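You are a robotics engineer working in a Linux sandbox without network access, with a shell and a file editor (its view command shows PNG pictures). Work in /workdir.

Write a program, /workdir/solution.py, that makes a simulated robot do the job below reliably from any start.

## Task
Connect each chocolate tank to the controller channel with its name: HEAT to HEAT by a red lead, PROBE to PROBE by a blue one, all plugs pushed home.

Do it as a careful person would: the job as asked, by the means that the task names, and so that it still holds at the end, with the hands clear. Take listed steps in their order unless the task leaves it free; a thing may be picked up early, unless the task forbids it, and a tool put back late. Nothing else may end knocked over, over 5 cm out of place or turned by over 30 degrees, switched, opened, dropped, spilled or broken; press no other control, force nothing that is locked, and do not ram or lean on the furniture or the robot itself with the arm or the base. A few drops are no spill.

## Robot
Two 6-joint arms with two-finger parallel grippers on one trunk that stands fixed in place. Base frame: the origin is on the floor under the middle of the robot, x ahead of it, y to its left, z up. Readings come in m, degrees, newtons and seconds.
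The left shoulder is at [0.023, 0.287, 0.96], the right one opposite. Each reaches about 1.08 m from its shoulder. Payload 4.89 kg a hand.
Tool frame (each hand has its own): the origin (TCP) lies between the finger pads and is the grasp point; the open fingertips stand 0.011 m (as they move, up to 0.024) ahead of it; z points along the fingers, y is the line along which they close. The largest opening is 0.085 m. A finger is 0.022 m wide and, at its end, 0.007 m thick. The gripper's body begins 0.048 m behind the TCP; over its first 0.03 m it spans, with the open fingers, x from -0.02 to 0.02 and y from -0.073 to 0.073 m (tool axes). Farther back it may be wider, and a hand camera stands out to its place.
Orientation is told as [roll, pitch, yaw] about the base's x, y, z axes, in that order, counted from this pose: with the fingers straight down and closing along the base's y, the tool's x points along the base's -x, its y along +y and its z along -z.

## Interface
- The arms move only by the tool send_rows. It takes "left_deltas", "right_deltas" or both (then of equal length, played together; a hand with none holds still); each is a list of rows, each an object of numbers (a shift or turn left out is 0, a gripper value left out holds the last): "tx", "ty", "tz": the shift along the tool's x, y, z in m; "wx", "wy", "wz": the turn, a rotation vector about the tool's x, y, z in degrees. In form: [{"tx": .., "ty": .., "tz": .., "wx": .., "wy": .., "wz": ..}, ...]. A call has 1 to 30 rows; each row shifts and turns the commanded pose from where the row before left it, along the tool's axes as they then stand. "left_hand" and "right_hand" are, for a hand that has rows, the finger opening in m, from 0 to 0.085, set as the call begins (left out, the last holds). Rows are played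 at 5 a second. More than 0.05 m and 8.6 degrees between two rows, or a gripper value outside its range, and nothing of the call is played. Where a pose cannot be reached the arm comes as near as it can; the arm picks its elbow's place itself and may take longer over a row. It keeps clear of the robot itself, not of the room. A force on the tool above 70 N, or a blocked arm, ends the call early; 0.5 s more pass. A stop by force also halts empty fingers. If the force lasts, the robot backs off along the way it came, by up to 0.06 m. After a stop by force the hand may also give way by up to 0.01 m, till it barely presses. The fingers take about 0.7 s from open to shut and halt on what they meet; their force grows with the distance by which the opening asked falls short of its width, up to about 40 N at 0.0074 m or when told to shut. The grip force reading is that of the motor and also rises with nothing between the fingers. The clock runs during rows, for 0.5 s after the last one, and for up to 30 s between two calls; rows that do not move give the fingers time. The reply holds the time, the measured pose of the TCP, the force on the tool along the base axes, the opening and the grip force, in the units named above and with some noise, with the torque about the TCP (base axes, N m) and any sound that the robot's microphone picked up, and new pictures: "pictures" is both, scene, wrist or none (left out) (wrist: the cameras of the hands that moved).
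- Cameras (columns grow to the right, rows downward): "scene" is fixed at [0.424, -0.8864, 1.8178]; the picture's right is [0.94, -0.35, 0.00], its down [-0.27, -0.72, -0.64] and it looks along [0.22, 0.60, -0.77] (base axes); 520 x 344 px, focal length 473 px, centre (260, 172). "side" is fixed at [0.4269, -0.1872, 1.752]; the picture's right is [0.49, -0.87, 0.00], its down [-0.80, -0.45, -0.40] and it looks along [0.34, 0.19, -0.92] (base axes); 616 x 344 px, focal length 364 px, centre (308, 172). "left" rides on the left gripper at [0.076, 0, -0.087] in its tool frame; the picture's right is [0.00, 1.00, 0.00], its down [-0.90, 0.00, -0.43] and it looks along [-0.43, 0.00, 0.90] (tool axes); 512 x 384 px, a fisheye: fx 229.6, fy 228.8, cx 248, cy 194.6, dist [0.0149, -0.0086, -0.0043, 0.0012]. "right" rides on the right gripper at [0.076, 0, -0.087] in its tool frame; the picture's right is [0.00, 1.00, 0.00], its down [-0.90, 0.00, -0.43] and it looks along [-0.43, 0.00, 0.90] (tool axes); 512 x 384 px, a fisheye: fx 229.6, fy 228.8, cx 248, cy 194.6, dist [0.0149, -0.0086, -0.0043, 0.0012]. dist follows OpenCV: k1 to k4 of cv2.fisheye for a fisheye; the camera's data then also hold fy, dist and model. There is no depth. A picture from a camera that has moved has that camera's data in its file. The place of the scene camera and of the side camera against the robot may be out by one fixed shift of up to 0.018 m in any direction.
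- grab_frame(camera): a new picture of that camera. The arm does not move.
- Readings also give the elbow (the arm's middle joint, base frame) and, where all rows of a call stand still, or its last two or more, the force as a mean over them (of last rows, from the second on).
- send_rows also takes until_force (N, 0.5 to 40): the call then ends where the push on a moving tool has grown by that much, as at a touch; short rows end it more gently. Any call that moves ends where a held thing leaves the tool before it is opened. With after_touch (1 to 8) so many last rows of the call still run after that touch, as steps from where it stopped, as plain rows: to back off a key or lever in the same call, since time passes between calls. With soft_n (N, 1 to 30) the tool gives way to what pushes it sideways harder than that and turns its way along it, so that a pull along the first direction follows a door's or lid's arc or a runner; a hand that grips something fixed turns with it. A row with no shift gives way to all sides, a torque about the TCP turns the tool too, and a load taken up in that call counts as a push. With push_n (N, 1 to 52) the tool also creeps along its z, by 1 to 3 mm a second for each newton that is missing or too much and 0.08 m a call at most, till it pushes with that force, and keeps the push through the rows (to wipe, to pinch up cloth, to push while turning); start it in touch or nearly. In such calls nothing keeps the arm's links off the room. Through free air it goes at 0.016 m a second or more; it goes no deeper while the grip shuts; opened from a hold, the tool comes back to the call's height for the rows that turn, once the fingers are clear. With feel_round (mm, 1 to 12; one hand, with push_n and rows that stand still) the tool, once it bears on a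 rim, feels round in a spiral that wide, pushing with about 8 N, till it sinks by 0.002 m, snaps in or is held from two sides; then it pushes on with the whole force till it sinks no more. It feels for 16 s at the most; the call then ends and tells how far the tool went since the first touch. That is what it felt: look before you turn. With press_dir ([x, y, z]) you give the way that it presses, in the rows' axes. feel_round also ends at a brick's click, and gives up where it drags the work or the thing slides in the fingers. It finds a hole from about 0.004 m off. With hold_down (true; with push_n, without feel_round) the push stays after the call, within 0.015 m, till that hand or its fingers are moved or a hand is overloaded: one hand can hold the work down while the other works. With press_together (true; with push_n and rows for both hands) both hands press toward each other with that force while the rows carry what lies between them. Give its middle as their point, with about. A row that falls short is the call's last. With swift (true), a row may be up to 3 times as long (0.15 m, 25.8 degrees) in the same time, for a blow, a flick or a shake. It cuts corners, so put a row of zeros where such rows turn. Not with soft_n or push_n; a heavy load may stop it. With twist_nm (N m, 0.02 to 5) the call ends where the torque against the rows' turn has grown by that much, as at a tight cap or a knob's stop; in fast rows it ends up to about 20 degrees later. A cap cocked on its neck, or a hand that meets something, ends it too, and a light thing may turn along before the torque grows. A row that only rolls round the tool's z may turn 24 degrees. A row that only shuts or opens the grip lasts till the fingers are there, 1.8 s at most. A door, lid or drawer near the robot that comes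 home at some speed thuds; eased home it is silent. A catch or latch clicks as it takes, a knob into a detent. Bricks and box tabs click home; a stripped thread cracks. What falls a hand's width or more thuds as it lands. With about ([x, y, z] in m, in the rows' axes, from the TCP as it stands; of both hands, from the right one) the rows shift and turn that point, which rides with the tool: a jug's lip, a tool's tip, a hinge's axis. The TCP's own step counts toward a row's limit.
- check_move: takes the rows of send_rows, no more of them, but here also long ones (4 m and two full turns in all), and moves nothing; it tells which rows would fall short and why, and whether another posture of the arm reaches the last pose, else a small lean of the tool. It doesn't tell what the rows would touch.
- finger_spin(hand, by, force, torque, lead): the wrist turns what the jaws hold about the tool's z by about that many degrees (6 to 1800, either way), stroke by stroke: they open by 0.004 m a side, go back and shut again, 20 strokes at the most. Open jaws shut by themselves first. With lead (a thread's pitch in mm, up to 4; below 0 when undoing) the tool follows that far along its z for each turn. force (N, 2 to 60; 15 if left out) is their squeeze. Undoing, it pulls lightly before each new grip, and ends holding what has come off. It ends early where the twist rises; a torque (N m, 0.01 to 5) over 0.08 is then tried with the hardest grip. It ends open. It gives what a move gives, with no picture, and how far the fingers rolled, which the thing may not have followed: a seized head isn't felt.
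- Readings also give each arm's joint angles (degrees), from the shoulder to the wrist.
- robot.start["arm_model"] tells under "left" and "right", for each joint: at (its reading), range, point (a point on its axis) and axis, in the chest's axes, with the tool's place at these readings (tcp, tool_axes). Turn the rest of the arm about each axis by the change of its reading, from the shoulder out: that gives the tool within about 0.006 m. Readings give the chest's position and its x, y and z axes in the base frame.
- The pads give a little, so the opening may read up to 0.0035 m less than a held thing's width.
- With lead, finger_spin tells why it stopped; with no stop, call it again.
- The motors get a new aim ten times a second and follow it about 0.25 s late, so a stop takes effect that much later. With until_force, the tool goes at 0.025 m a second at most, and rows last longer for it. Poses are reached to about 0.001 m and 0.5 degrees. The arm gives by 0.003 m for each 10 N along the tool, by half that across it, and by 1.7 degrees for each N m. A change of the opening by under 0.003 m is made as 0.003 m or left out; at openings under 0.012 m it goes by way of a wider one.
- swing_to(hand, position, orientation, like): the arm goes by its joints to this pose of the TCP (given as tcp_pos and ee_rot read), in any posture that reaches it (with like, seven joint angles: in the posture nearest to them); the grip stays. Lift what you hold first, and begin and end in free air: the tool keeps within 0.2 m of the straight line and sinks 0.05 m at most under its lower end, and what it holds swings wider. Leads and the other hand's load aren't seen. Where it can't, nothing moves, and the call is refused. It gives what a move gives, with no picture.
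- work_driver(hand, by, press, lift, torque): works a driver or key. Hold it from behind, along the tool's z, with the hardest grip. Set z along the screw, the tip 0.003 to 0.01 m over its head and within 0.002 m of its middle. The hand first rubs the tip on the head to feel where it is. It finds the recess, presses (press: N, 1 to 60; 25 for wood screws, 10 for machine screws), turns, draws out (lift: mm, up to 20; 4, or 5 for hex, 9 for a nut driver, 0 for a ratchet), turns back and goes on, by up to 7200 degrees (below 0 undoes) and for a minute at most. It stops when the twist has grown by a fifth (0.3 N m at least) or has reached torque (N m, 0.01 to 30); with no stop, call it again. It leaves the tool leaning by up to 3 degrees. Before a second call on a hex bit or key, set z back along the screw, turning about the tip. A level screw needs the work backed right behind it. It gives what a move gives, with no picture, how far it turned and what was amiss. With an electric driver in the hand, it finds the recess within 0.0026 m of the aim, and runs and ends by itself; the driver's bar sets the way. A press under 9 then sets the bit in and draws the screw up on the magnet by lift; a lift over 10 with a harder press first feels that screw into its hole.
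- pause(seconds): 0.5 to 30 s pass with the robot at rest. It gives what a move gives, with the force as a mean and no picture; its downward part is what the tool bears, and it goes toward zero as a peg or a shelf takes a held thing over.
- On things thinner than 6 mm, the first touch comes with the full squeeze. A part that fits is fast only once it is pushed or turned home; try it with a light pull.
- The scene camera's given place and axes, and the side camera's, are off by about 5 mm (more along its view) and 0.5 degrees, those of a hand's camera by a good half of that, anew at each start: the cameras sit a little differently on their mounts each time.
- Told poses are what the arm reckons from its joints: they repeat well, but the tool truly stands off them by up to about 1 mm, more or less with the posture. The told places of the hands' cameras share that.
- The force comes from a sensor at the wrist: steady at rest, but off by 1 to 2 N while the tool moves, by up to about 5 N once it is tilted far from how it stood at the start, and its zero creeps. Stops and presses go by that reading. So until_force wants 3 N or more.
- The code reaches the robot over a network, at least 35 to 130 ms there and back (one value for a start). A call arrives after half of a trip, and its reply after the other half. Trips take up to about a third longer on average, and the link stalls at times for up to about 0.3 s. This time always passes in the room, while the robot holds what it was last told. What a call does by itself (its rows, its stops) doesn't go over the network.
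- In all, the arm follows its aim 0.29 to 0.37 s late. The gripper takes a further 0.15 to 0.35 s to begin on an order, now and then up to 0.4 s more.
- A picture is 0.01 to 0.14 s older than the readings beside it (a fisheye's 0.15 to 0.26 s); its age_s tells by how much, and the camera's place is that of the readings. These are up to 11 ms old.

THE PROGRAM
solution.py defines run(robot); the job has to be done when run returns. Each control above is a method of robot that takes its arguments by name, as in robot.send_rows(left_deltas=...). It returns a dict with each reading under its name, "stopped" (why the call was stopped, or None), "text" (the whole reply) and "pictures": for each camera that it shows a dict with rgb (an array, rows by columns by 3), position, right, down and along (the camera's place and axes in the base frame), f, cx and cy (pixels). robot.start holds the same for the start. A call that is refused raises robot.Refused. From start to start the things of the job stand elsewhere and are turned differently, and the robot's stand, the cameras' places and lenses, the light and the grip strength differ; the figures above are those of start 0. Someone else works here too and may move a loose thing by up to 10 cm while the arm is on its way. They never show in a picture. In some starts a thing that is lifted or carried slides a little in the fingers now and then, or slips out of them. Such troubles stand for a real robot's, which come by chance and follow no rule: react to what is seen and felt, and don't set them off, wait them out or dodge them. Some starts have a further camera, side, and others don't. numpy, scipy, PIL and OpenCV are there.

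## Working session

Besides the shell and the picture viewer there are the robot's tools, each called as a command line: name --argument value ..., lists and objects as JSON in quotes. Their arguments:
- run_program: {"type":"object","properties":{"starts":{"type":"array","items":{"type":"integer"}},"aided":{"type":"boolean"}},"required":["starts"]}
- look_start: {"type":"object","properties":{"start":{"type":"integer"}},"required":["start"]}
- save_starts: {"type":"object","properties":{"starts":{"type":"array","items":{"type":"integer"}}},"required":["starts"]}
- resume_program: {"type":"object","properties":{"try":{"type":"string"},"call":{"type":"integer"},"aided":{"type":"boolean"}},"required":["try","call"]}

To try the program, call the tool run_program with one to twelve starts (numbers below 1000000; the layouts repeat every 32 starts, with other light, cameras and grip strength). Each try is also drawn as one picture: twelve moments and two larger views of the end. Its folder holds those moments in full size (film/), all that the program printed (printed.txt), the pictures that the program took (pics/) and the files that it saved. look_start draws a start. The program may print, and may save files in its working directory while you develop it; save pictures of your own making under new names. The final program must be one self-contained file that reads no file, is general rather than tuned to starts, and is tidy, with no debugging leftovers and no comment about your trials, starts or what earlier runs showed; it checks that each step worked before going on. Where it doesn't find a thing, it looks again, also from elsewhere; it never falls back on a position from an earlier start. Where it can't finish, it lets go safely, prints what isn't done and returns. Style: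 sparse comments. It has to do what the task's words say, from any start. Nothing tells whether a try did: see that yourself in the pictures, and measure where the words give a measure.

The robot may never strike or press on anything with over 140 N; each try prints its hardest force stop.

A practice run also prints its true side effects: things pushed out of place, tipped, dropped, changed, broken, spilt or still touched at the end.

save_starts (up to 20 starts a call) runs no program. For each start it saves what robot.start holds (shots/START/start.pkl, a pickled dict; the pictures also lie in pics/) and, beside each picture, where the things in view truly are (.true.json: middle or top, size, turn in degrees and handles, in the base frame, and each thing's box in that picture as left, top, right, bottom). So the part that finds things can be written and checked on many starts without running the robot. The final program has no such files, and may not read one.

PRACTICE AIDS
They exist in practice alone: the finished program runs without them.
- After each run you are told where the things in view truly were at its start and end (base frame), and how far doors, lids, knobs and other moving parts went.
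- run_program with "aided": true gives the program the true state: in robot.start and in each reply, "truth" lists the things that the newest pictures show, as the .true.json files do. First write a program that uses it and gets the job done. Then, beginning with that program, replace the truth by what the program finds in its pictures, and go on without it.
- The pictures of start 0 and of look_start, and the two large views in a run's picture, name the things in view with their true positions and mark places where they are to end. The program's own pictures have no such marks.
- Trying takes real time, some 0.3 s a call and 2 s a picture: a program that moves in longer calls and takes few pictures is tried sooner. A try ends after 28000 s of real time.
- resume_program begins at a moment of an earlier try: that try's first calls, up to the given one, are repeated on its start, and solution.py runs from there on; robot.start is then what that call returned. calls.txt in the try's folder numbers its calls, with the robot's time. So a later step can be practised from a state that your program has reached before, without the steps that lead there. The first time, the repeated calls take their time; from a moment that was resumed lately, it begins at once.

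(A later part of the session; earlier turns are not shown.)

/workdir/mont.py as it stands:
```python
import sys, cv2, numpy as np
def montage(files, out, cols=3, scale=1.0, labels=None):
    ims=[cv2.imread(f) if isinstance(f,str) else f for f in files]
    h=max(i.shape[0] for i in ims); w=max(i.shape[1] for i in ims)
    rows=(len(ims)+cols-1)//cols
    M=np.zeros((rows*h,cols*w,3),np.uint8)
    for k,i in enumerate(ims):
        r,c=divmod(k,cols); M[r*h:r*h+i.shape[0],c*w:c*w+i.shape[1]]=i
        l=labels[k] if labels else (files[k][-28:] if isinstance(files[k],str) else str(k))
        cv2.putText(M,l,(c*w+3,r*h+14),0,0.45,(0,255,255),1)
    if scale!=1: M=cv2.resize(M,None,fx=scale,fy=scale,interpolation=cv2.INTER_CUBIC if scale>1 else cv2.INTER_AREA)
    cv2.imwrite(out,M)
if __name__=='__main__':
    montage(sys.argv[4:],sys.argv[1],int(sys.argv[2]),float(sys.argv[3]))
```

View /workdir/tmp/a.png

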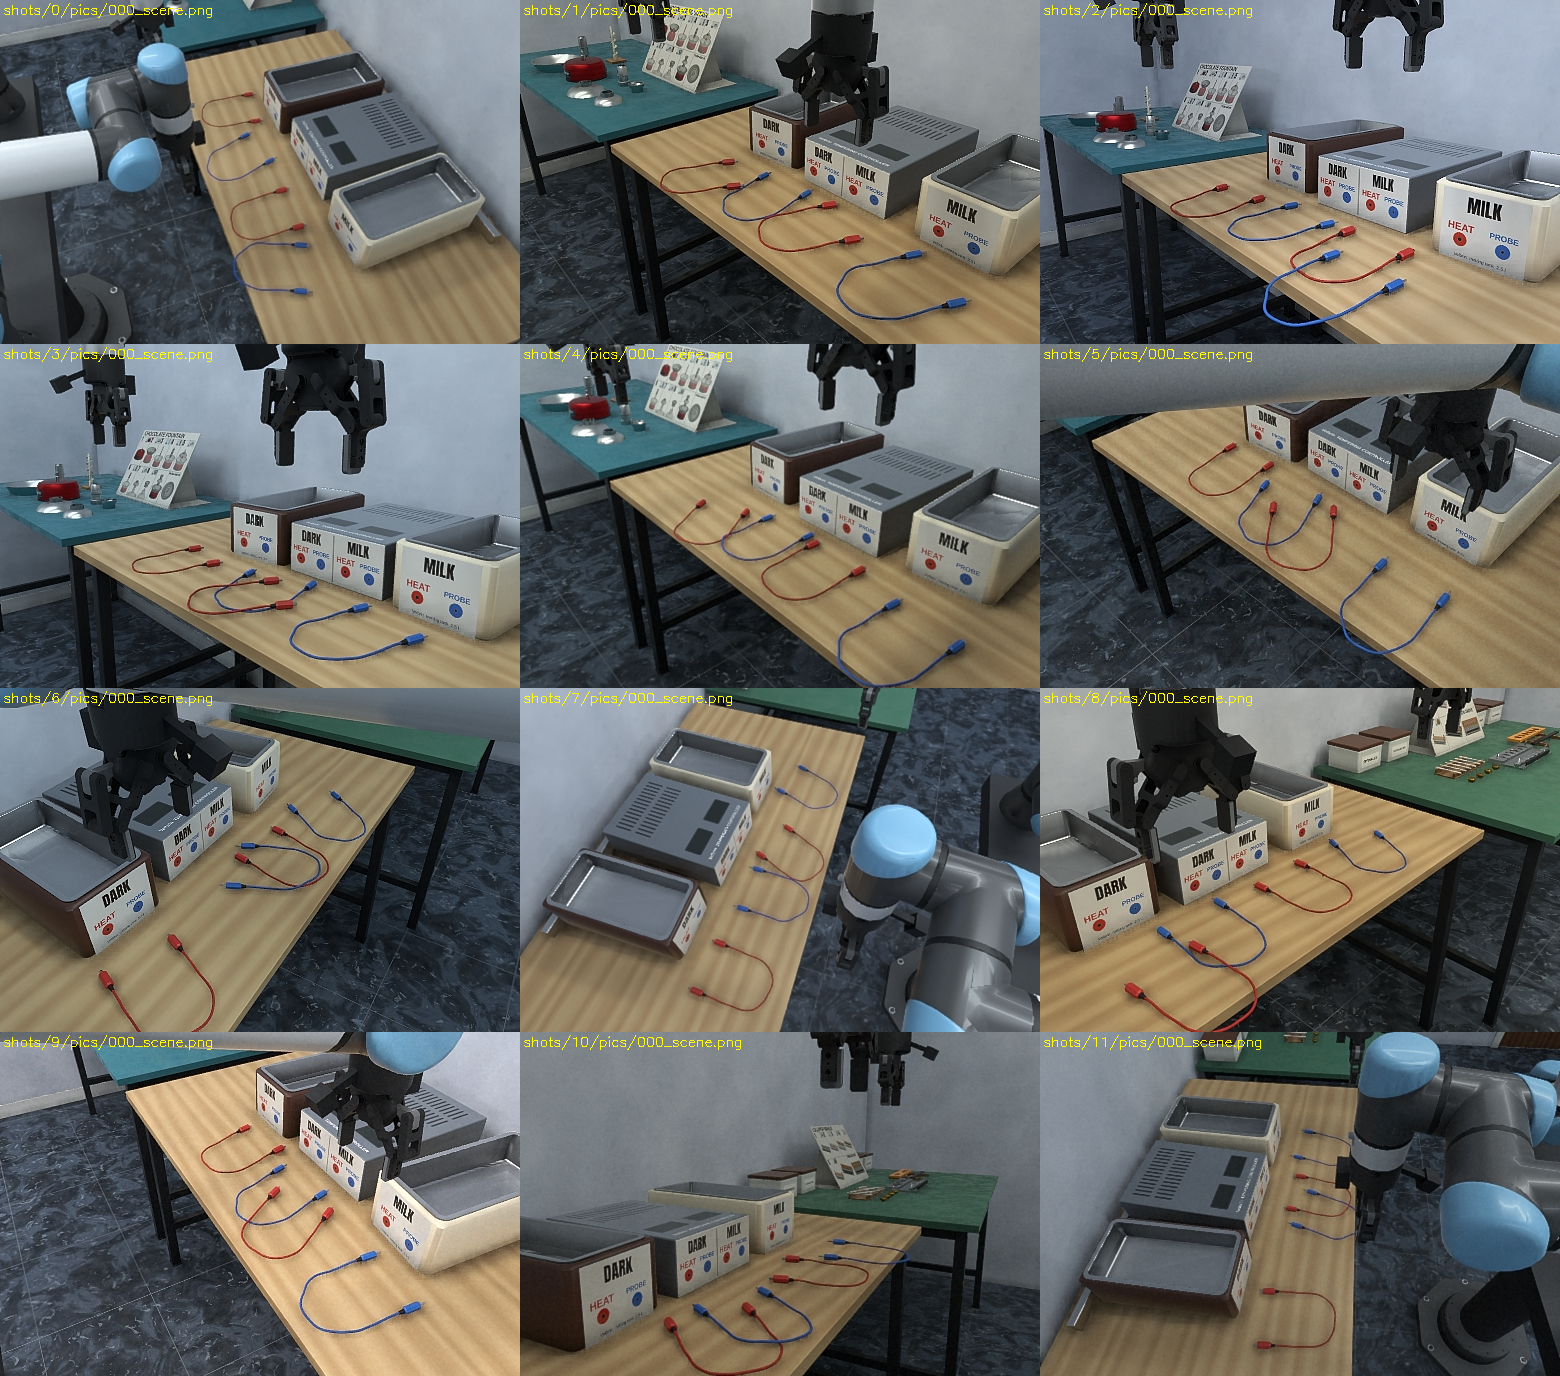

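View /workdir/tmp/b.png

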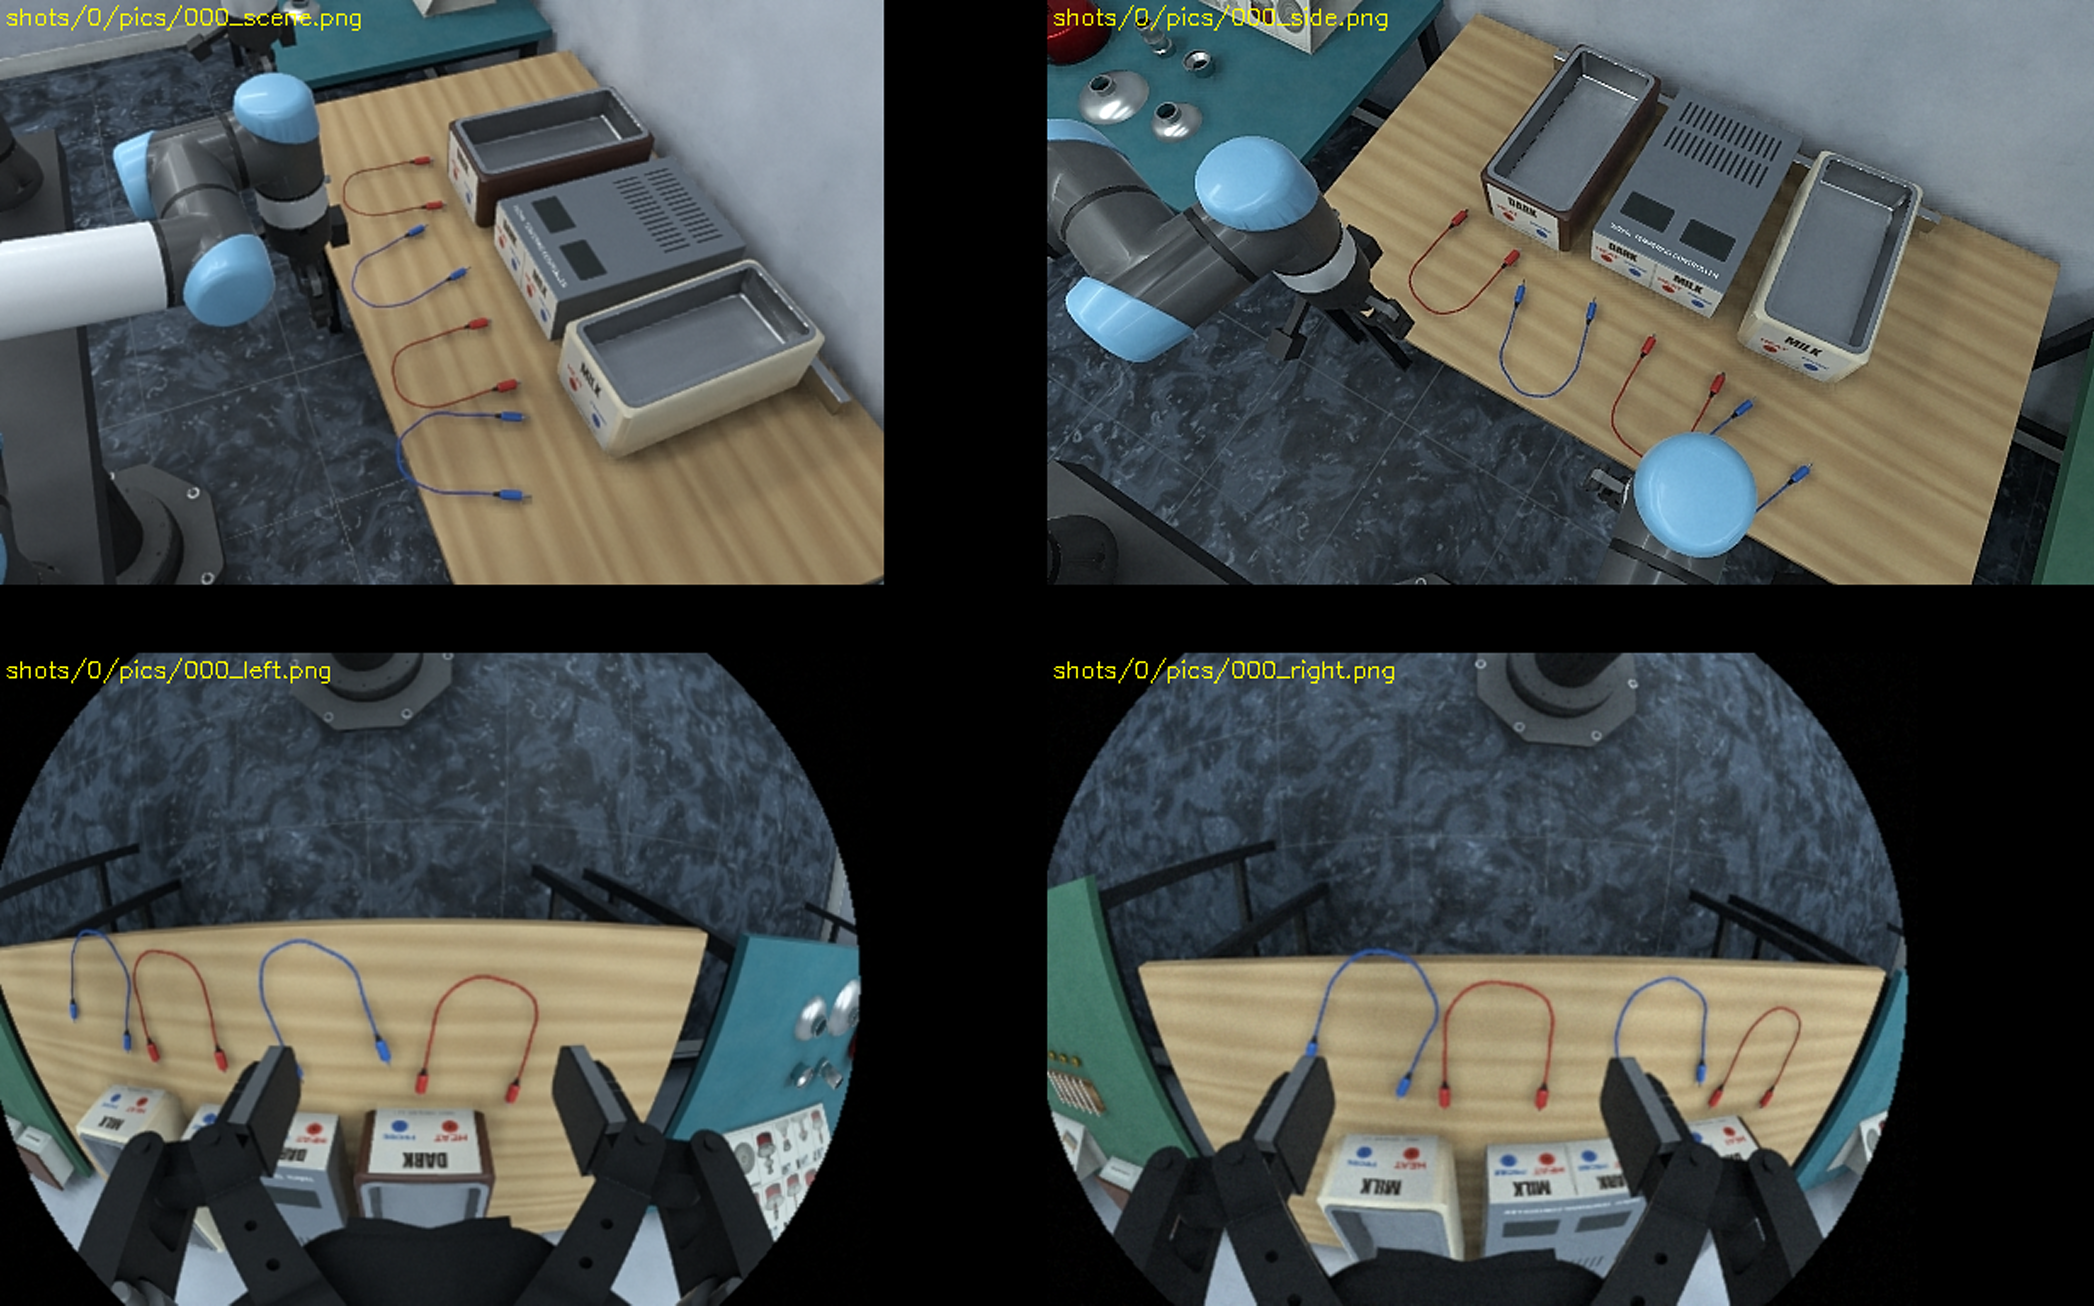

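```bash
cd /workdir; python3 mont.py tmp/a.png 4 0.95 shots/{12,13,14,15,16,17,18,19,20,21,22,23,24,25,26,27,28,29,30,31}/pics/000_scene.png
grep -h -o '{"name": "milk[^}]*}' shots/*/pics/*.true.json; python3 - <<'E'
import pickle
for s in range(32):
    d=pickle.load(open(f'/workdir/shots/{s}/start.pkl','rb'))
    print(s,[(c,p['rgb'].shape[:2],round(p['f']),p.get('model'),p['cx'],p['cy']) for c,p in d['pictures'].items() if c in('left','right')], d['left_ee_rot'], d['left_joint angles'],d['left_elbow'])
E
```

```text
{"name": "milk chocolate tank", "centre": [1.036, -0.313, 0.803], "size": [0.18, 0.35, 0.125], "yaw": -94.0, "tilt": 0, "foot_top_z": [0.74, 0.865], "box": [46, 242, 130, 344]}
{"name": "milk chocolate tank", "centre": [1.036, -0.313, 0.803], "size": [0.18, 0.35, 0.125], "yaw": -94.0, "tilt": 0, "foot_top_z": [0.74, 0.865], "box": [235, 214, 335, 344]}
{"name": "milk chocolate tank", "centre": [1.036, -0.313, 0.803], "size": [0.18, 0.35, 0.125], "yaw": -94.0, "tilt": 0, "foot_top_z": [0.74, 0.865], "box": [355, 184, 520, 320]}
{"name": "milk chocolate tank", "centre": [1.036, -0.313, 0.803], "size": [0.18, 0.35, 0.125], "yaw": -94.0, "tilt": 0, "foot_top_z": [0.74, 0.865], "box": [258, 52, 340, 141]}
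{"name": "milk chocolate tank", "centre": [1.028, -0.263, 0.803], "size": [0.18, 0.35, 0.125], "yaw": -88.0, "tilt": 0, "foot_top_z": [0.74, 0.865], "box": [9, 229, 97, 346]}
{"name": "milk chocolate tank", "centre": [1.028, -0.263, 0.803], "size": [0.18, 0.35, 0.125], "yaw": -88.0, "tilt": 0, "foot_top_z": [0.74, 0.865], "box": [253, 210, 368, 354]}
{"name": "milk chocolate tank", "centre": [1.028, -0.263, 0.803], "size": [0.18, 0.35, 0.125], "yaw": -88.0, "tilt": 0, "foot_top_z": [0.74, 0.865], "box": [375, 150, 520, 288]}
{"name": "milk chocolate tank", "centre": [1.028, -0.263, 0.803], "size": [0.18, 0.35, 0.125], "yaw": -88.0, "tilt": 0, "foot_top_z": [0.74, 0.865], "box": [247, 0, 351, 113]}
{"name": "milk chocolate tank", "centre": [1.035, -0.322, 0.803], "size": [0.18, 0.35, 0.125], "yaw": -95.0, "tilt": 0, "foot_top_z": [0.74, 0.865], "box": [57, 237, 140, 341]}
{"name": "milk chocolate tank", "centre": [1.035, -0.322, 0.803], "size": [0.18, 0.35, 0.125], "yaw": -95.0, "tilt": 0, "foot_top_z": [0.74, 0.865], "box": [221, 217, 332, 338]}
{"name": "milk chocolate tank", "centre": [1.035, -0.322, 0.803], "size": [0.18, 0.35, 0.125], "yaw": -95.0, "tilt": 0, "foot_top_z": [0.74, 0.865], "box": [371, 99, 520, 243]}
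{"name": "milk chocolate tank", "centre": [1.035, -0.322, 0.803], "size": [0.18, 0.35, 0.125], "yaw": -95.0, "tilt": 0, "foot_top_z": [0.74, 0.865], "box": [380, 78, 469, 190]}
0 [('right', (384, 512), 230, 'fisheye', 248.0, 194.6), ('left', (384, 512), 230, 'fisheye', 248.0, 194.6)] [-0.1, 0.0, -0.1] [15.5, 6.8, 0.0, 93.6, 100.5, 89.9, 15.5] [0.107, 0.4002, 1.382]
1 [('right', (384, 512), 230, 'fisheye', 248.0, 194.6), ('left', (384, 512), 230, 'fisheye', 248.0, 194.6)] [0.0, 0.0, 0.0] [14.8, 5.3, 0.0, 88.7, 94.0, 90.0, 14.7] [0.096, 0.403, 1.383]
2 [('right', (384, 512), 230, 'fisheye', 248.0, 194.6), ('left', (384, 512), 230, 'fisheye', 248.0, 194.6)] [0.0, 0.0, -0.1] [15.9, 7.8, 0.0, 95.4, 103.3, 90.0, 15.9] [0.1139, 0.3971, 1.3809]
3 [('right', (384, 512), 230, 'fisheye', 248.0, 194.6), ('left', (384, 512), 230, 'fisheye', 248.0, 194.6)] [-0.1, -0.1, 0.0] [5.1, 4.6, 0.0, 101.7, 106.5, 89.9, 5.1] [0.0939, 0.4098, 1.3839]
4 [('right', (384, 512), 230, 'fisheye', 248.0, 194.6), ('left', (384, 512), 230, 'fisheye', 248.0, 194.6)] [0.0, 0.0, -0.1] [3.9, -4.8, 0.0, 106.2, 101.4, 90.0, 3.8] [0.024, 0.4151, 1.3829]
5 [('right', (384, 512), 230, 'fisheye', 248.0, 194.6), ('left', (384, 512), 230, 'fisheye', 248.0, 194.6)] [0.0, 0.0, 0.0] [15.1, 7.3, 0.0, 97.3, 104.6, 90.0, 15.1] [0.11, 0.3988, 1.382]
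6 [('right', (384, 512), 230, 'fisheye', 248.0, 194.6), ('left', (384, 512), 230, 'fisheye', 248.0, 194.6)] [0.0, -0.1, 0.0] [-1.0, 13.3, 0.0, 80.5, 93.9, 90.0, -1.0] [0.1579, 0.4151, 1.374]
7 [('right', (384, 512), 230, 'fisheye', 248.0, 194.6), ('left', (384, 512), 230, 'fisheye', 248.0, 194.6)] [0.0, 0.0, 0.0] [6.8, -2.3, 0.0, 101.0, 98.7, 90.0, 6.9] [0.042, 0.415, 1.3851]
8 [('right', (384, 512), 230, 'fisheye', 248.0, 194.6), ('left', (384, 512), 230, 'fisheye', 248.0, 194.6)] [0.0, -0.1, 0.0] [-0.7, -0.3, 0.0, 102.3, 102.2, 90.0, -0.6] [0.0581, 0.4131, 1.3849]
9 [('right', (384, 512), 230, 'fisheye', 248.0, 194.6), ('left', (384, 512), 230, 'fisheye', 248.0, 194.6)] [0.0, 0.0, 0.0] [13.8, 4.2, 0.0, 86.7, 90.8, 90.0, 13.8] [0.088, 0.4062, 1.384]
10 [('right', (384, 512), 230, 'fisheye', 248.0, 194.6), ('left', (384, 512), 230, 'fisheye', 248.0, 194.6)] [0.0, 0.0, -0.1] [-0.3, -2.5, 0.0, 98.5, 95.9, 90.0, -0.4] [0.0409, 0.413, 1.3851]
11 [('right', (384, 512), 230, 'fisheye', 248.0, 194.6), ('left', (384, 512), 230, 'fisheye', 248.0, 194.6)] [0.0, 0.0, 0.0] [9.7, 13.0, 0.0, 82.5, 95.5, 90.0, 9.7] [0.1532, 0.3969, 1.3742]
12 [('right', (384, 512), 230, 'fisheye', 248.0, 194.6), ('left', (384, 512), 230, 'fisheye', 248.0, 194.6)] [0.0, 0.0, -0.1] [10.1, 1.2, 0.0, 99.2, 100.4, 90.0, 10.1] [0.0679, 0.412, 1.385]
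13 [('right', (384, 512), 230, 'fisheye', 248.0, 194.6), ('left', (384, 512), 230, 'fisheye', 248.0, 194.6)] [0.0, 0.0, 0.0] [-3.9, 15.3, 0.0, 81.6, 96.9, 90.0, -3.9] [0.1719, 0.4211, 1.3702]
14 [('right', (384, 512), 230, 'fisheye', 248.0, 194.6), ('left', (384, 512), 230, 'fisheye', 248.0, 194.6)] [0.0, 0.0, -0.1] [6.7, 7.1, 0.0, 98.2, 105.3, 90.0, 6.6] [0.1121, 0.407, 1.3819]
15 [('right', (384, 512), 230, 'fisheye', 248.0, 194.6), ('left', (384, 512), 230, 'fisheye', 248.0, 194.6)] [0.0, 0.0, -0.1] [11.2, 15.1, 0.0, 88.4, 103.5, 90.0, 11.2] [0.1669, 0.392, 1.37]
16 [('right', (384, 512), 230, 'fisheye', 248.0, 194.6), ('left', (384, 512), 230, 'fisheye', 248.0, 194.6)] [0.0, 0.0, 0.0] [-1.3, 0.6, 0.0, 93.1, 93.7, 90.0, -1.3] [0.0648, 0.4129, 1.385]
17 [('right', (384, 512), 230, 'fisheye', 248.0, 194.6), ('left', (384, 512), 230, 'fisheye', 248.0, 194.6)] [0.0, 0.0, 0.0] [13.4, 4.4, 0.0, 94.5, 98.8, 90.0, 13.5] [0.0901, 0.4059, 1.384]
18 [('right', (384, 512), 230, 'fisheye', 248.0, 194.6), ('left', (384, 512), 230, 'fisheye', 248.0, 194.6)] [0.0, 0.0, 0.0] [4.3, 12.7, 0.0, 85.2, 97.9, 90.0, 4.2] [0.153, 0.4058, 1.3749]
19 [('right', (384, 512), 230, 'fisheye', 248.0, 194.6), ('left', (384, 512), 230, 'fisheye', 248.0, 194.6)] [0.0, 0.1, -0.3] [7.6, -1.6, 0.0, 100.4, 98.6, 90.0, 7.3] [0.047, 0.415, 1.3849]
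20 [('right', (384, 512), 230, 'fisheye', 248.0, 194.6), ('left', (384, 512), 230, 'fisheye', 248.0, 194.6)] [0.0, 0.0, 0.0] [16.9, 8.2, 0.0, 92.0, 100.2, 90.0, 16.9] [0.1161, 0.396, 1.3811]
21 [('right', (384, 512), 230, 'fisheye', 248.0, 194.6), ('left', (384, 512), 230, 'fisheye', 248.0, 194.6)] [0.0, 0.0, 0.0] [14.7, 5.3, 0.0, 90.0, 95.3, 90.0, 14.7] [0.0962, 0.403, 1.3829]
22 [('right', (384, 512), 230, 'fisheye', 248.0, 194.6), ('left', (384, 512), 230, 'fisheye', 248.0, 194.6)] [0.0, 0.0, 0.0] [2.8, 3.7, 0.0, 95.2, 99.0, 90.0, 2.8] [0.088, 0.4119, 1.3841]
23 [('right', (384, 512), 230, 'fisheye', 248.0, 194.6), ('left', (384, 512), 230, 'fisheye', 248.0, 194.6)] [0.0, 0.0, 0.0] [-4.5, -3.0, 0.0, 102.1, 99.0, 90.0, -4.5] [0.0379, 0.4111, 1.384]
24 [('right', (384, 512), 230, 'fisheye', 248.0, 194.6), ('left', (384, 512), 230, 'fisheye', 248.0, 194.6)] [0.0, -0.1, -0.1] [3.4, 9.2, 0.0, 82.3, 91.6, 90.0, 3.3] [0.1281, 0.409, 1.3792]
25 [('right', (384, 512), 230, 'fisheye', 248.0, 194.6), ('left', (384, 512), 230, 'fisheye', 248.0, 194.6)] [0.0, 0.1, 0.0] [14.9, 5.3, 0.0, 86.0, 91.2, 90.0, 14.9] [0.096, 0.403, 1.3832]
26 [('right', (384, 512), 230, 'fisheye', 248.0, 194.6), ('left', (384, 512), 230, 'fisheye', 248.0, 194.6)] [0.0, 0.0, 0.0] [17.8, 9.6, 0.0, 91.4, 101.0, 90.0, 17.8] [0.1249, 0.3921, 1.379]
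27 [('right', (384, 512), 230, 'fisheye', 248.0, 194.6), ('left', (384, 512), 230, 'fisheye', 248.0, 194.6)] [0.0, 0.0, -0.1] [7.1, -2.7, 0.0, 95.0, 92.4, 90.0, 7.0] [0.0399, 0.4151, 1.385]
28 [('right', (384, 512), 230, 'fisheye', 248.0, 194.6), ('left', (384, 512), 230, 'fisheye', 248.0, 194.6)] [-0.1, 0.1, 0.0] [15.0, 5.7, 0.0, 89.2, 94.9, 89.9, 15.0] [0.0988, 0.402, 1.3828]
29 [('right', (384, 512), 230, 'fisheye', 248.0, 194.6), ('left', (384, 512), 230, 'fisheye', 248.0, 194.6)] [0.0, 0.0, 0.0] [2.8, 6.7, 0.0, 92.1, 98.8, 90.0, 2.9] [0.1089, 0.4109, 1.3819]
30 [('right', (384, 512), 230, 'fisheye', 248.0, 194.6), ('left', (384, 512), 230, 'fisheye', 248.0, 194.6)] [0.0, -0.1, 0.0] [-0.5, 10.0, 0.0, 94.2, 104.2, 90.0, -0.5] [0.1341, 0.4139, 1.3789]
31 [('right', (384, 512), 230, 'fisheye', 248.0, 194.6), ('left', (384, 512), 230, 'fisheye', 248.0, 194.6)] [-0.1, 0.0, 0.1] [14.8, 11.5, 0.0, 86.8, 98.3, 90.0, 14.9] [0.1399, 0.3919, 1.3761]
```

View /workdir/tmp/a.png

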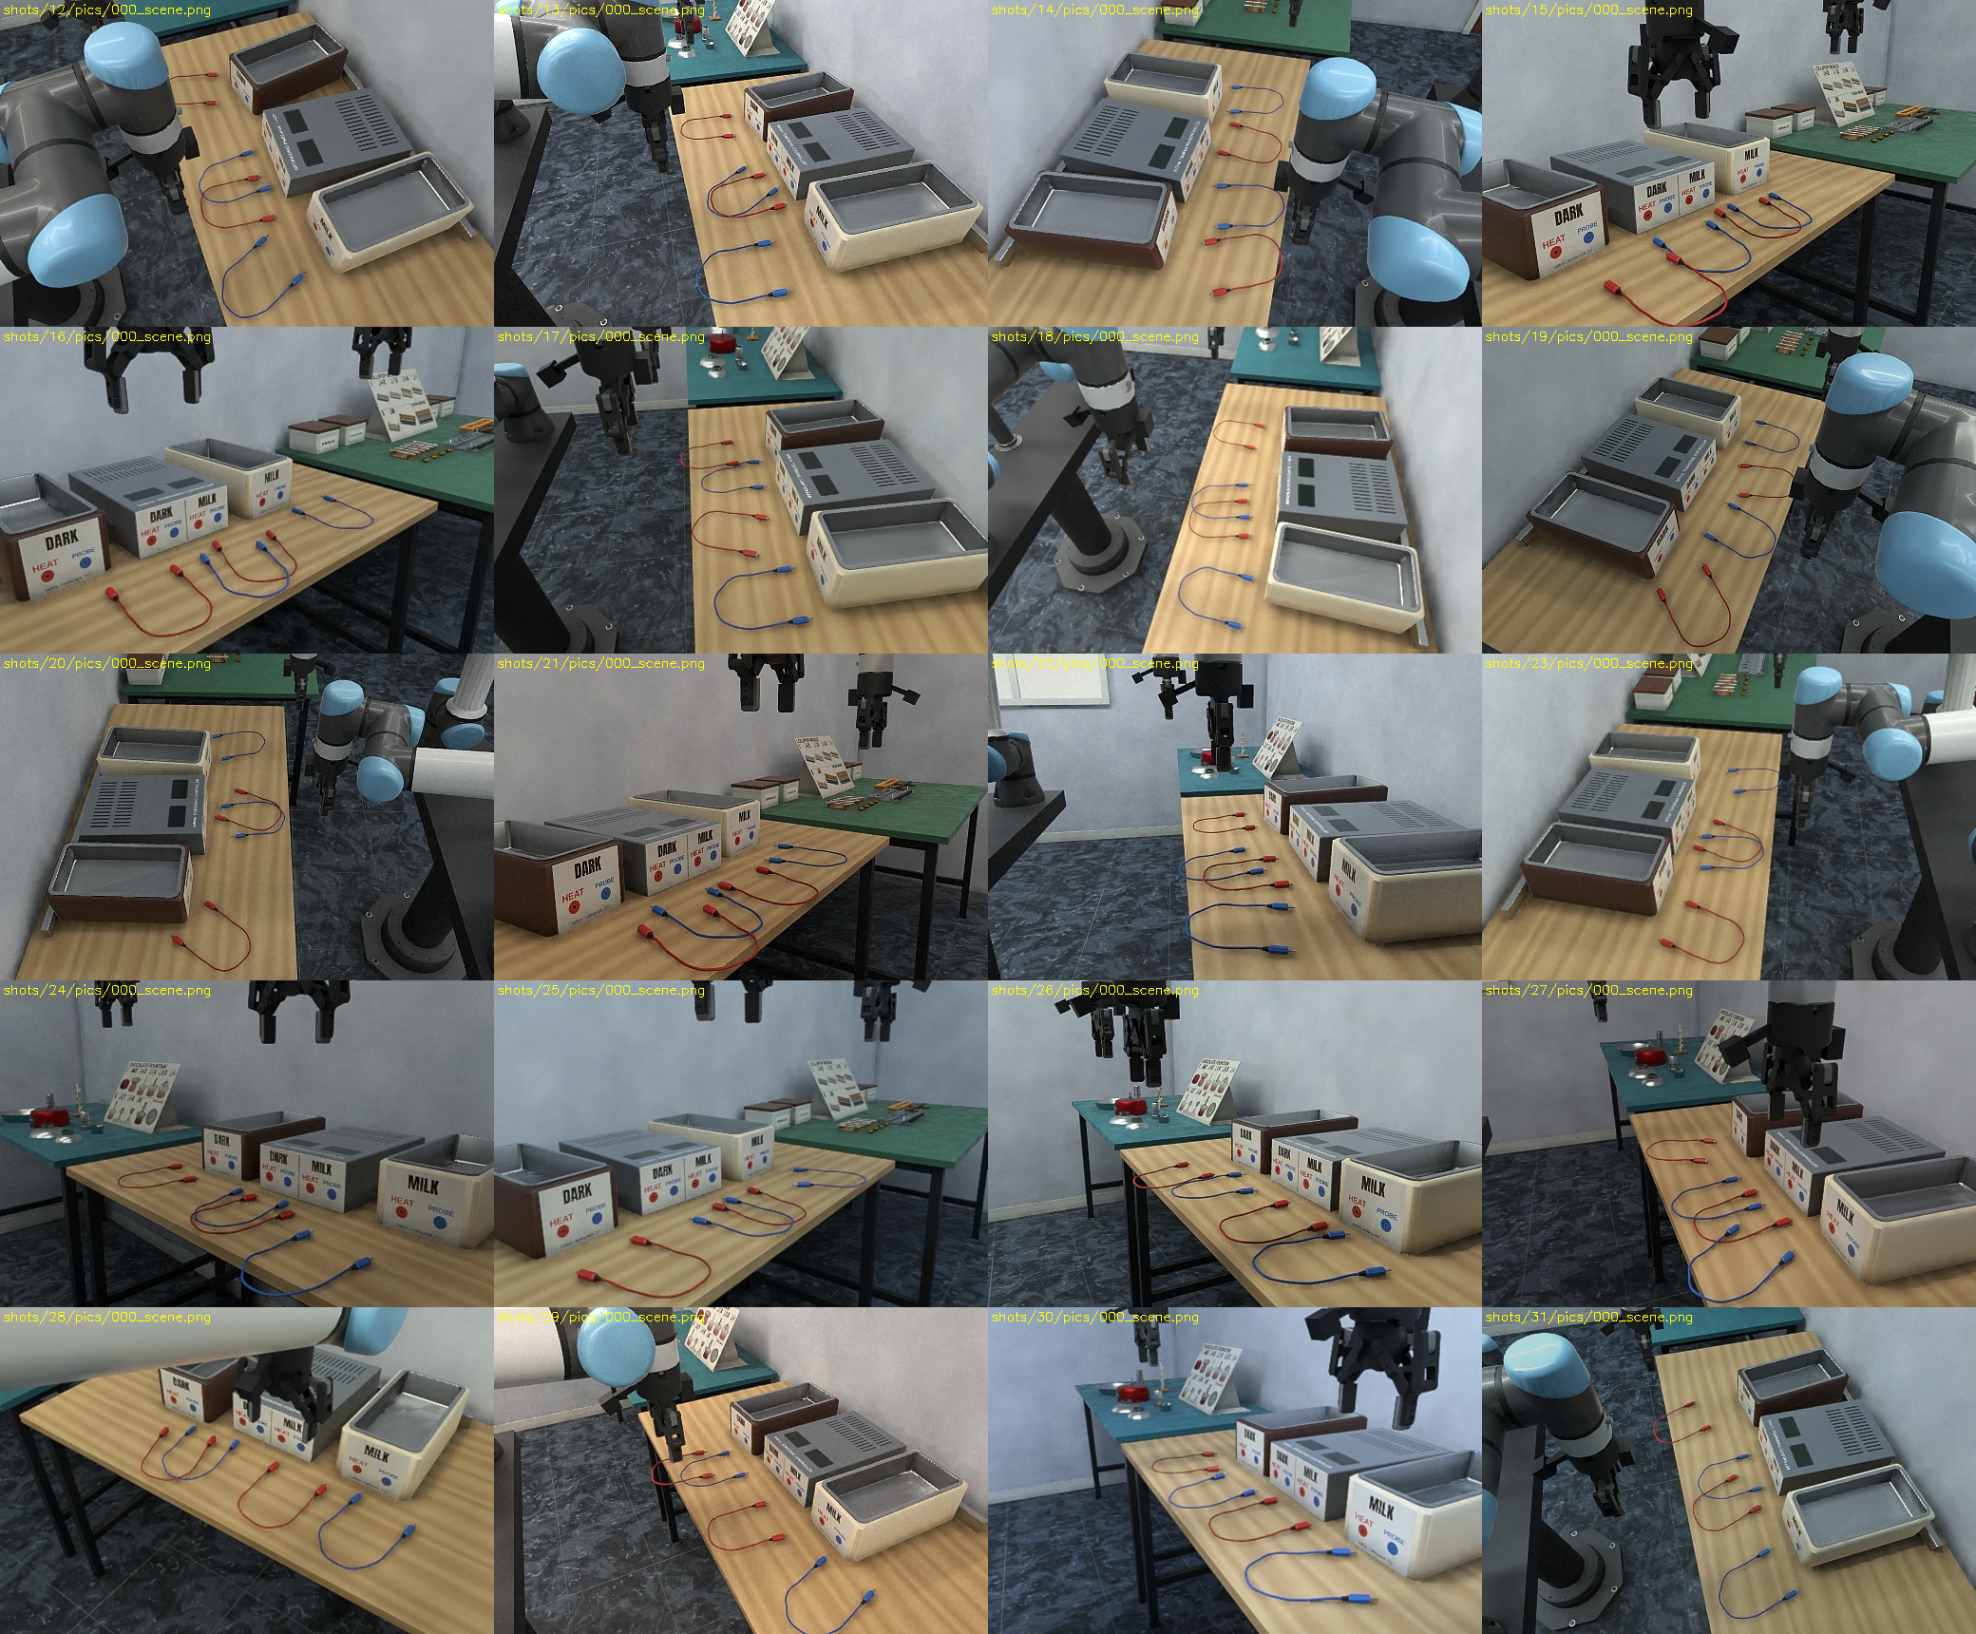

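```bash
cd /workdir; mkdir -p dev; cat > dev/base.py <<'E'
import numpy as np, cv2, pickle
from scipy.spatial.transform import Rotation as Rot
R0=np.diag([-1.,1,-1])
def rpy(r,p,y): return Rot.from_euler('xyz',[r,p,y],degrees=True).as_matrix()@R0
class Arm:
    def __init__(s,robot,side):
        s.robot=robot; s.side=side; s.take(robot.start)
    def take(s,r):
        s.r=r; s.p=np.array(r[s.side+'_tcp_pos'],float); s.R=rpy(*r[s.side+'_ee_rot'])
        s.f=np.array(r[s.side+'_force']); s.w=r[s.side+'_gripper_width']; return r
    def rows(s,p,R,step=0.04,ang=7.5):
        d=np.array(p)-s.p; w=Rot.from_matrix(s.R.T@R).as_rotvec()
        n=int(max(1,np.ceil(np.linalg.norm(d)/step),np.ceil(np.degrees(np.linalg.norm(w))/ang)))
        out=[]
        for i in range(n):
            Ri=s.R@Rot.from_rotvec(w*i/n).as_matrix(); t=Ri.T@d/n; v=np.degrees(w)/n
            out.append(dict(tx=t[0],ty=t[1],tz=t[2],wx=v[0],wy=v[1],wz=v[2]))
        return [{k:float(v) for k,v in r.items()} for r in out]
    def send(s,rows,hand=None,**kw):
        kw[s.side+'_deltas']=rows
        if hand is not None: kw[s.side+'_hand']=hand
        r=s.take(s.robot.send_rows(**kw))
        return r
    def go(s,p,R=None,step=0.04,**kw):
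        R=s.R if R is None else R
        r=s.send(s.rows(p,R,step),**kw)
        print(s.side,'go',np.round(p,4),'err mm',np.round((s.p-p)*1e3,1),'rot',r[s.side+'_ee_rot'],'F',s.f,'w',s.w,'t',r['time_s'],r['stopped'])
        return r
PICS=[]
def shot(robot,cam,name=None):
    r=robot.grab_frame(camera=cam); p=dict(r['pictures'][cam]); p['name']=name; p['cam']=cam
    p['r']={k:v for k,v in r.items() if k!='pictures'}
    PICS.append(p); pickle.dump(PICS,open('shots.pkl','wb')); return p
E
cat > dev/e1.py <<'E'
def run(robot):
    print(robot.start['truth'])
    L=Arm(robot,'left'); Rr=Arm(robot,'right')
    r=L.go([0.72,0.2,0.95],rpy(0,0,0)); print(r['text'])
    shot(robot,'left')
    L.go([0.75,0.2,0.87],rpy(0,-25,0)); shot(robot,'left')
    L.go([0.80,0.2,0.82],rpy(0,-25,0)); shot(robot,'left')
    L.go([0.81,0.143,0.79],rpy(0,-25,-10)); shot(robot,'left');shot(robot,'scene')
    L.go([0.758,0.094,0.79],rpy(0,0,15)); shot(robot,'left')
    L.go([0.80,0.0,0.82],rpy(0,-25,0)); r=shot(robot,'left'); print(r['r']['text'])
    L.go([0.75,0.0,0.85],rpy(0,-25,0))
    L.go([0.75,0.143,0.80],rpy(0,-10,70)); shot(robot,'left');shot(robot,'scene')
    L.go([0.7,0.2,0.95],rpy(0,0,0))
E
cat dev/base.py dev/e1.py > solution.py
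```

```text
(no output)
```

run_program --starts '[0]' --aided true

```text
start 0: the program ran to its end; ended at 15 s after 18 calls; force stops 0; side effects: none; picture: runs/003_start0/film.png
truly, at the start (base frame, m): red lead middle [0.715, 0.225, 0.743]; red plug middle [0.831, 0.272, 0.747], turned -100.0 degrees; red plug middle [0.81, 0.143, 0.747], turned -100.0 degrees; blue lead middle [0.669, 0.003, 0.743]; blue plug middle [0.758, 0.094, 0.746], turned -75.0 degrees; blue plug middle [0.791, -0.032, 0.746], turned -75.0 degrees; red lead middle [0.672, -0.209, 0.743]; red plug middle [0.781, -0.147, 0.747], turned -92.0 degrees; red plug middle [0.777, -0.277, 0.747], turned -92.0 degrees; blue lead middle [0.637, -0.346, 0.743]; blue plug middle [0.764, -0.331, 0.746], turned -114.0 degrees; blue plug middle [0.711, -0.45, 0.746], turned -114.0 degrees
truly, at the end (base frame, m): red lead middle [0.715, 0.225, 0.743]; red plug middle [0.831, 0.272, 0.747], turned -100.0 degrees; red plug middle [0.81, 0.143, 0.747], turned -100.0 degrees; blue lead middle [0.669, 0.003, 0.743]; blue plug middle [0.758, 0.094, 0.746], turned -75.0 degrees; blue plug middle [0.791, -0.032, 0.746], turned -75.0 degrees; red lead middle [0.672, -0.209, 0.743]; red plug middle [0.781, -0.147, 0.747], turned -92.0 degrees; red plug middle [0.777, -0.277, 0.747], turned -92.0 degrees; blue lead middle [0.637, -0.346, 0.743]; blue plug middle [0.764, -0.331, 0.746], turned -114.0 degrees; blue plug middle [0.711, -0.45, 0.746], turned -114.0 degrees; dark chocolate tank middle [1.042, 0.145, 0.803], turned -91.0 degrees
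ntre': [0.781, -0.147, 0.747], 'size': [0.015, 0.015, 0.05], 'yaw': -92.0, 'tilt': 90, 'foot_top_z': [0.74, 0.755]}, {'name': 'red plug', 'centre': [0.777, -0.277, 0.747], 'size': [0.015, 0.015, 0.05], 'yaw': -92.0, 'tilt': 90, 'foot_top_z': [0.74, 0.755]}, {'name': 'blue lead', 'centre': [0.637, -0.346, 0.743], 'corners': [[0.687, -0.44, 0.746], [0.74, -0.321, 0.746], [0.633, -0.284, 0.742], [0.577, -0.364, 0.742]], 'top_z': 0.747}, {'name': 'blue plug', 'centre': [0.764, -0.331, 0.746], 'size': [0.013, 0.013, 0.055], 'yaw': -114.0, 'tilt': 90, 'foot_top_z': [0.74, 0.753]}, {'name': 'blue plug', 'centre': [0.711, -0.45, 0.746], 'size': [0.013, 0.013, 0.055], 'yaw': -114.0, 'tilt': 90, 'foot_top_z': [0.74, 0.753]}]
left go [0.72 0.2  0.95] err mm [-0.1  0.4  0.6] rot [-0.2, 0.1, -0.1] F [-0.3  0.5  0.2] w 0.0853 t 1.9 None
time_s: 1.9
left_tcp_pos: [0.7199, 0.2004, 0.9506]
left_ee_rot: [-0.2, 0.1, -0.1]
left_force: [-0.3, 0.5, 0.2]
left_moment: [-0.06, -0.06, -0.01]
left_gripper_width: 0.0853
left_finger_force: 0.0
left_joint angles: [7.2, 30.3, 0.0, 79.7, 110.0, 89.8, 7.1]
left_elbow: [0.2719, 0.3859, 1.3271]
right_tcp_pos: [0.5033, -0.2457, 1.058]
right_ee_rot: [0.0, 0.0, -0.1]
right_force: [-0.5, -0.3, 0.1]
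right_moment: [0.04, -0.06, -0.01]
right_gripper_width: 0.0853
right_finger_force: 0.1
right_joint angles: [5.1, -3.4, 0.0, 105.8, 102.4, 90.0, 5.2]
right_elbow: [0.0339, -0.415, 1.384]
left joints allow a turn about the tool's z of: [180.0, -160.0]
chest position: [-0.0001, -0.0, 0.96]
chest axes: [[1.0, -0.0001, 0.0001], [0.0001, 1.0, 0.0001], [-0.0001, -0.0001, 1.0]]
left go [0.75 0.2  0.87] err mm [0.3 0.4 0.7] rot [0.3, -25.2, -0.1] F [-0.4  0.7 -0.8] w 0.0853 t 3.4 None
left go [0.8  0.2  0.82] err mm [-0.2  0.1 -1. ] rot [-0.1, -24.9, 0.0] F [-0.4  0.3 -0.3] w 0.0853 t 4.5 None
left go [0.81  0.143 0.79 ] err mm [ 0.8 -0.6 -0.5] rot [0.0, -24.9, -9.6] F [-0.4  0.6 -0.9] w 0.0853 t 5.5 None
left go [0.758 0.094 0.79 ] err mm [-0.7  0.5  0.3] rot [0.1, -0.1, 14.7] F [0.4 0.7 0.1] w 0.0853 t 7.3 None
left go [0.8  0.   0.82] err mm [-0.3 -0.2  0.9] rot [-0.2, -25.1, 0.3] F [ 0.   0.8 -0.7] w 0.0853 t 8.8 None
taken
left go [0.75 0.   0.85] err mm [ 0.3  0.8 -0.9] rot [-0.3, -25.2, -0.1] F [ 0.2 -0.5 -1.6] w 0.0853 t 9.9 None
left go [0.75  0.143 0.8  ] err mm [-0.7  0.1  1.6] rot [0.2, -10.3, 69.9] F [ 0.   0.3 -0.7] w 0.0853 t 12.5 None
left go [0.7  0.2  0.95] err mm [ 1.1  0.  -0.5] rot [-0.2, 0.1, 0.0] F [ 0.3  0.4 -0.7] w 0.0853 t 15.3 None
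```

```bash
cd /workdir; ls -R runs/003_start0 | head -50; cat runs/003_start0/calls.txt | cut -c1-200 | head; python3 mont.py tmp/a.png 3 1.3 runs/003_start0/pics/00[1-9]*.png runs/003_start0/pics/01*.png
```

```text
runs/003_start0:
calls.txt
film
film.png
pics
printed.txt
shots.pkl
solution.py

runs/003_start0/film:
00_0s.png
01_0s.png
02_6s.png
03_6s.png
04_6s.png
05_6s.png
06_13s.png
07_13s.png
08_13s.png
09_13s.png
10_15s.png
11_15s.png

runs/003_start0/pics:
000_left.json
000_left.png
000_right.json
000_right.png
000_scene.json
000_scene.png
000_side.json
000_side.png
002_left.json
002_left.png
004_left.json
004_left.png
006_left.json
006_left.png
009_left.json
009_left.png
010_scene.json
010_scene.png
012_left.json
012_left.png
014_left.json
014_left.png
018_left.json
018_left.png
019_scene.json
019_scene.png
1 1.9 s send_rows
2 1.9 s grab_frame
3 3.4 s send_rows
4 3.4 s grab_frame
5 4.5 s send_rows
6 4.5 s grab_frame
7 5.5 s send_rows
8 5.6 s grab_frame
9 5.6 s grab_frame
10 7.3 s send_rows
```

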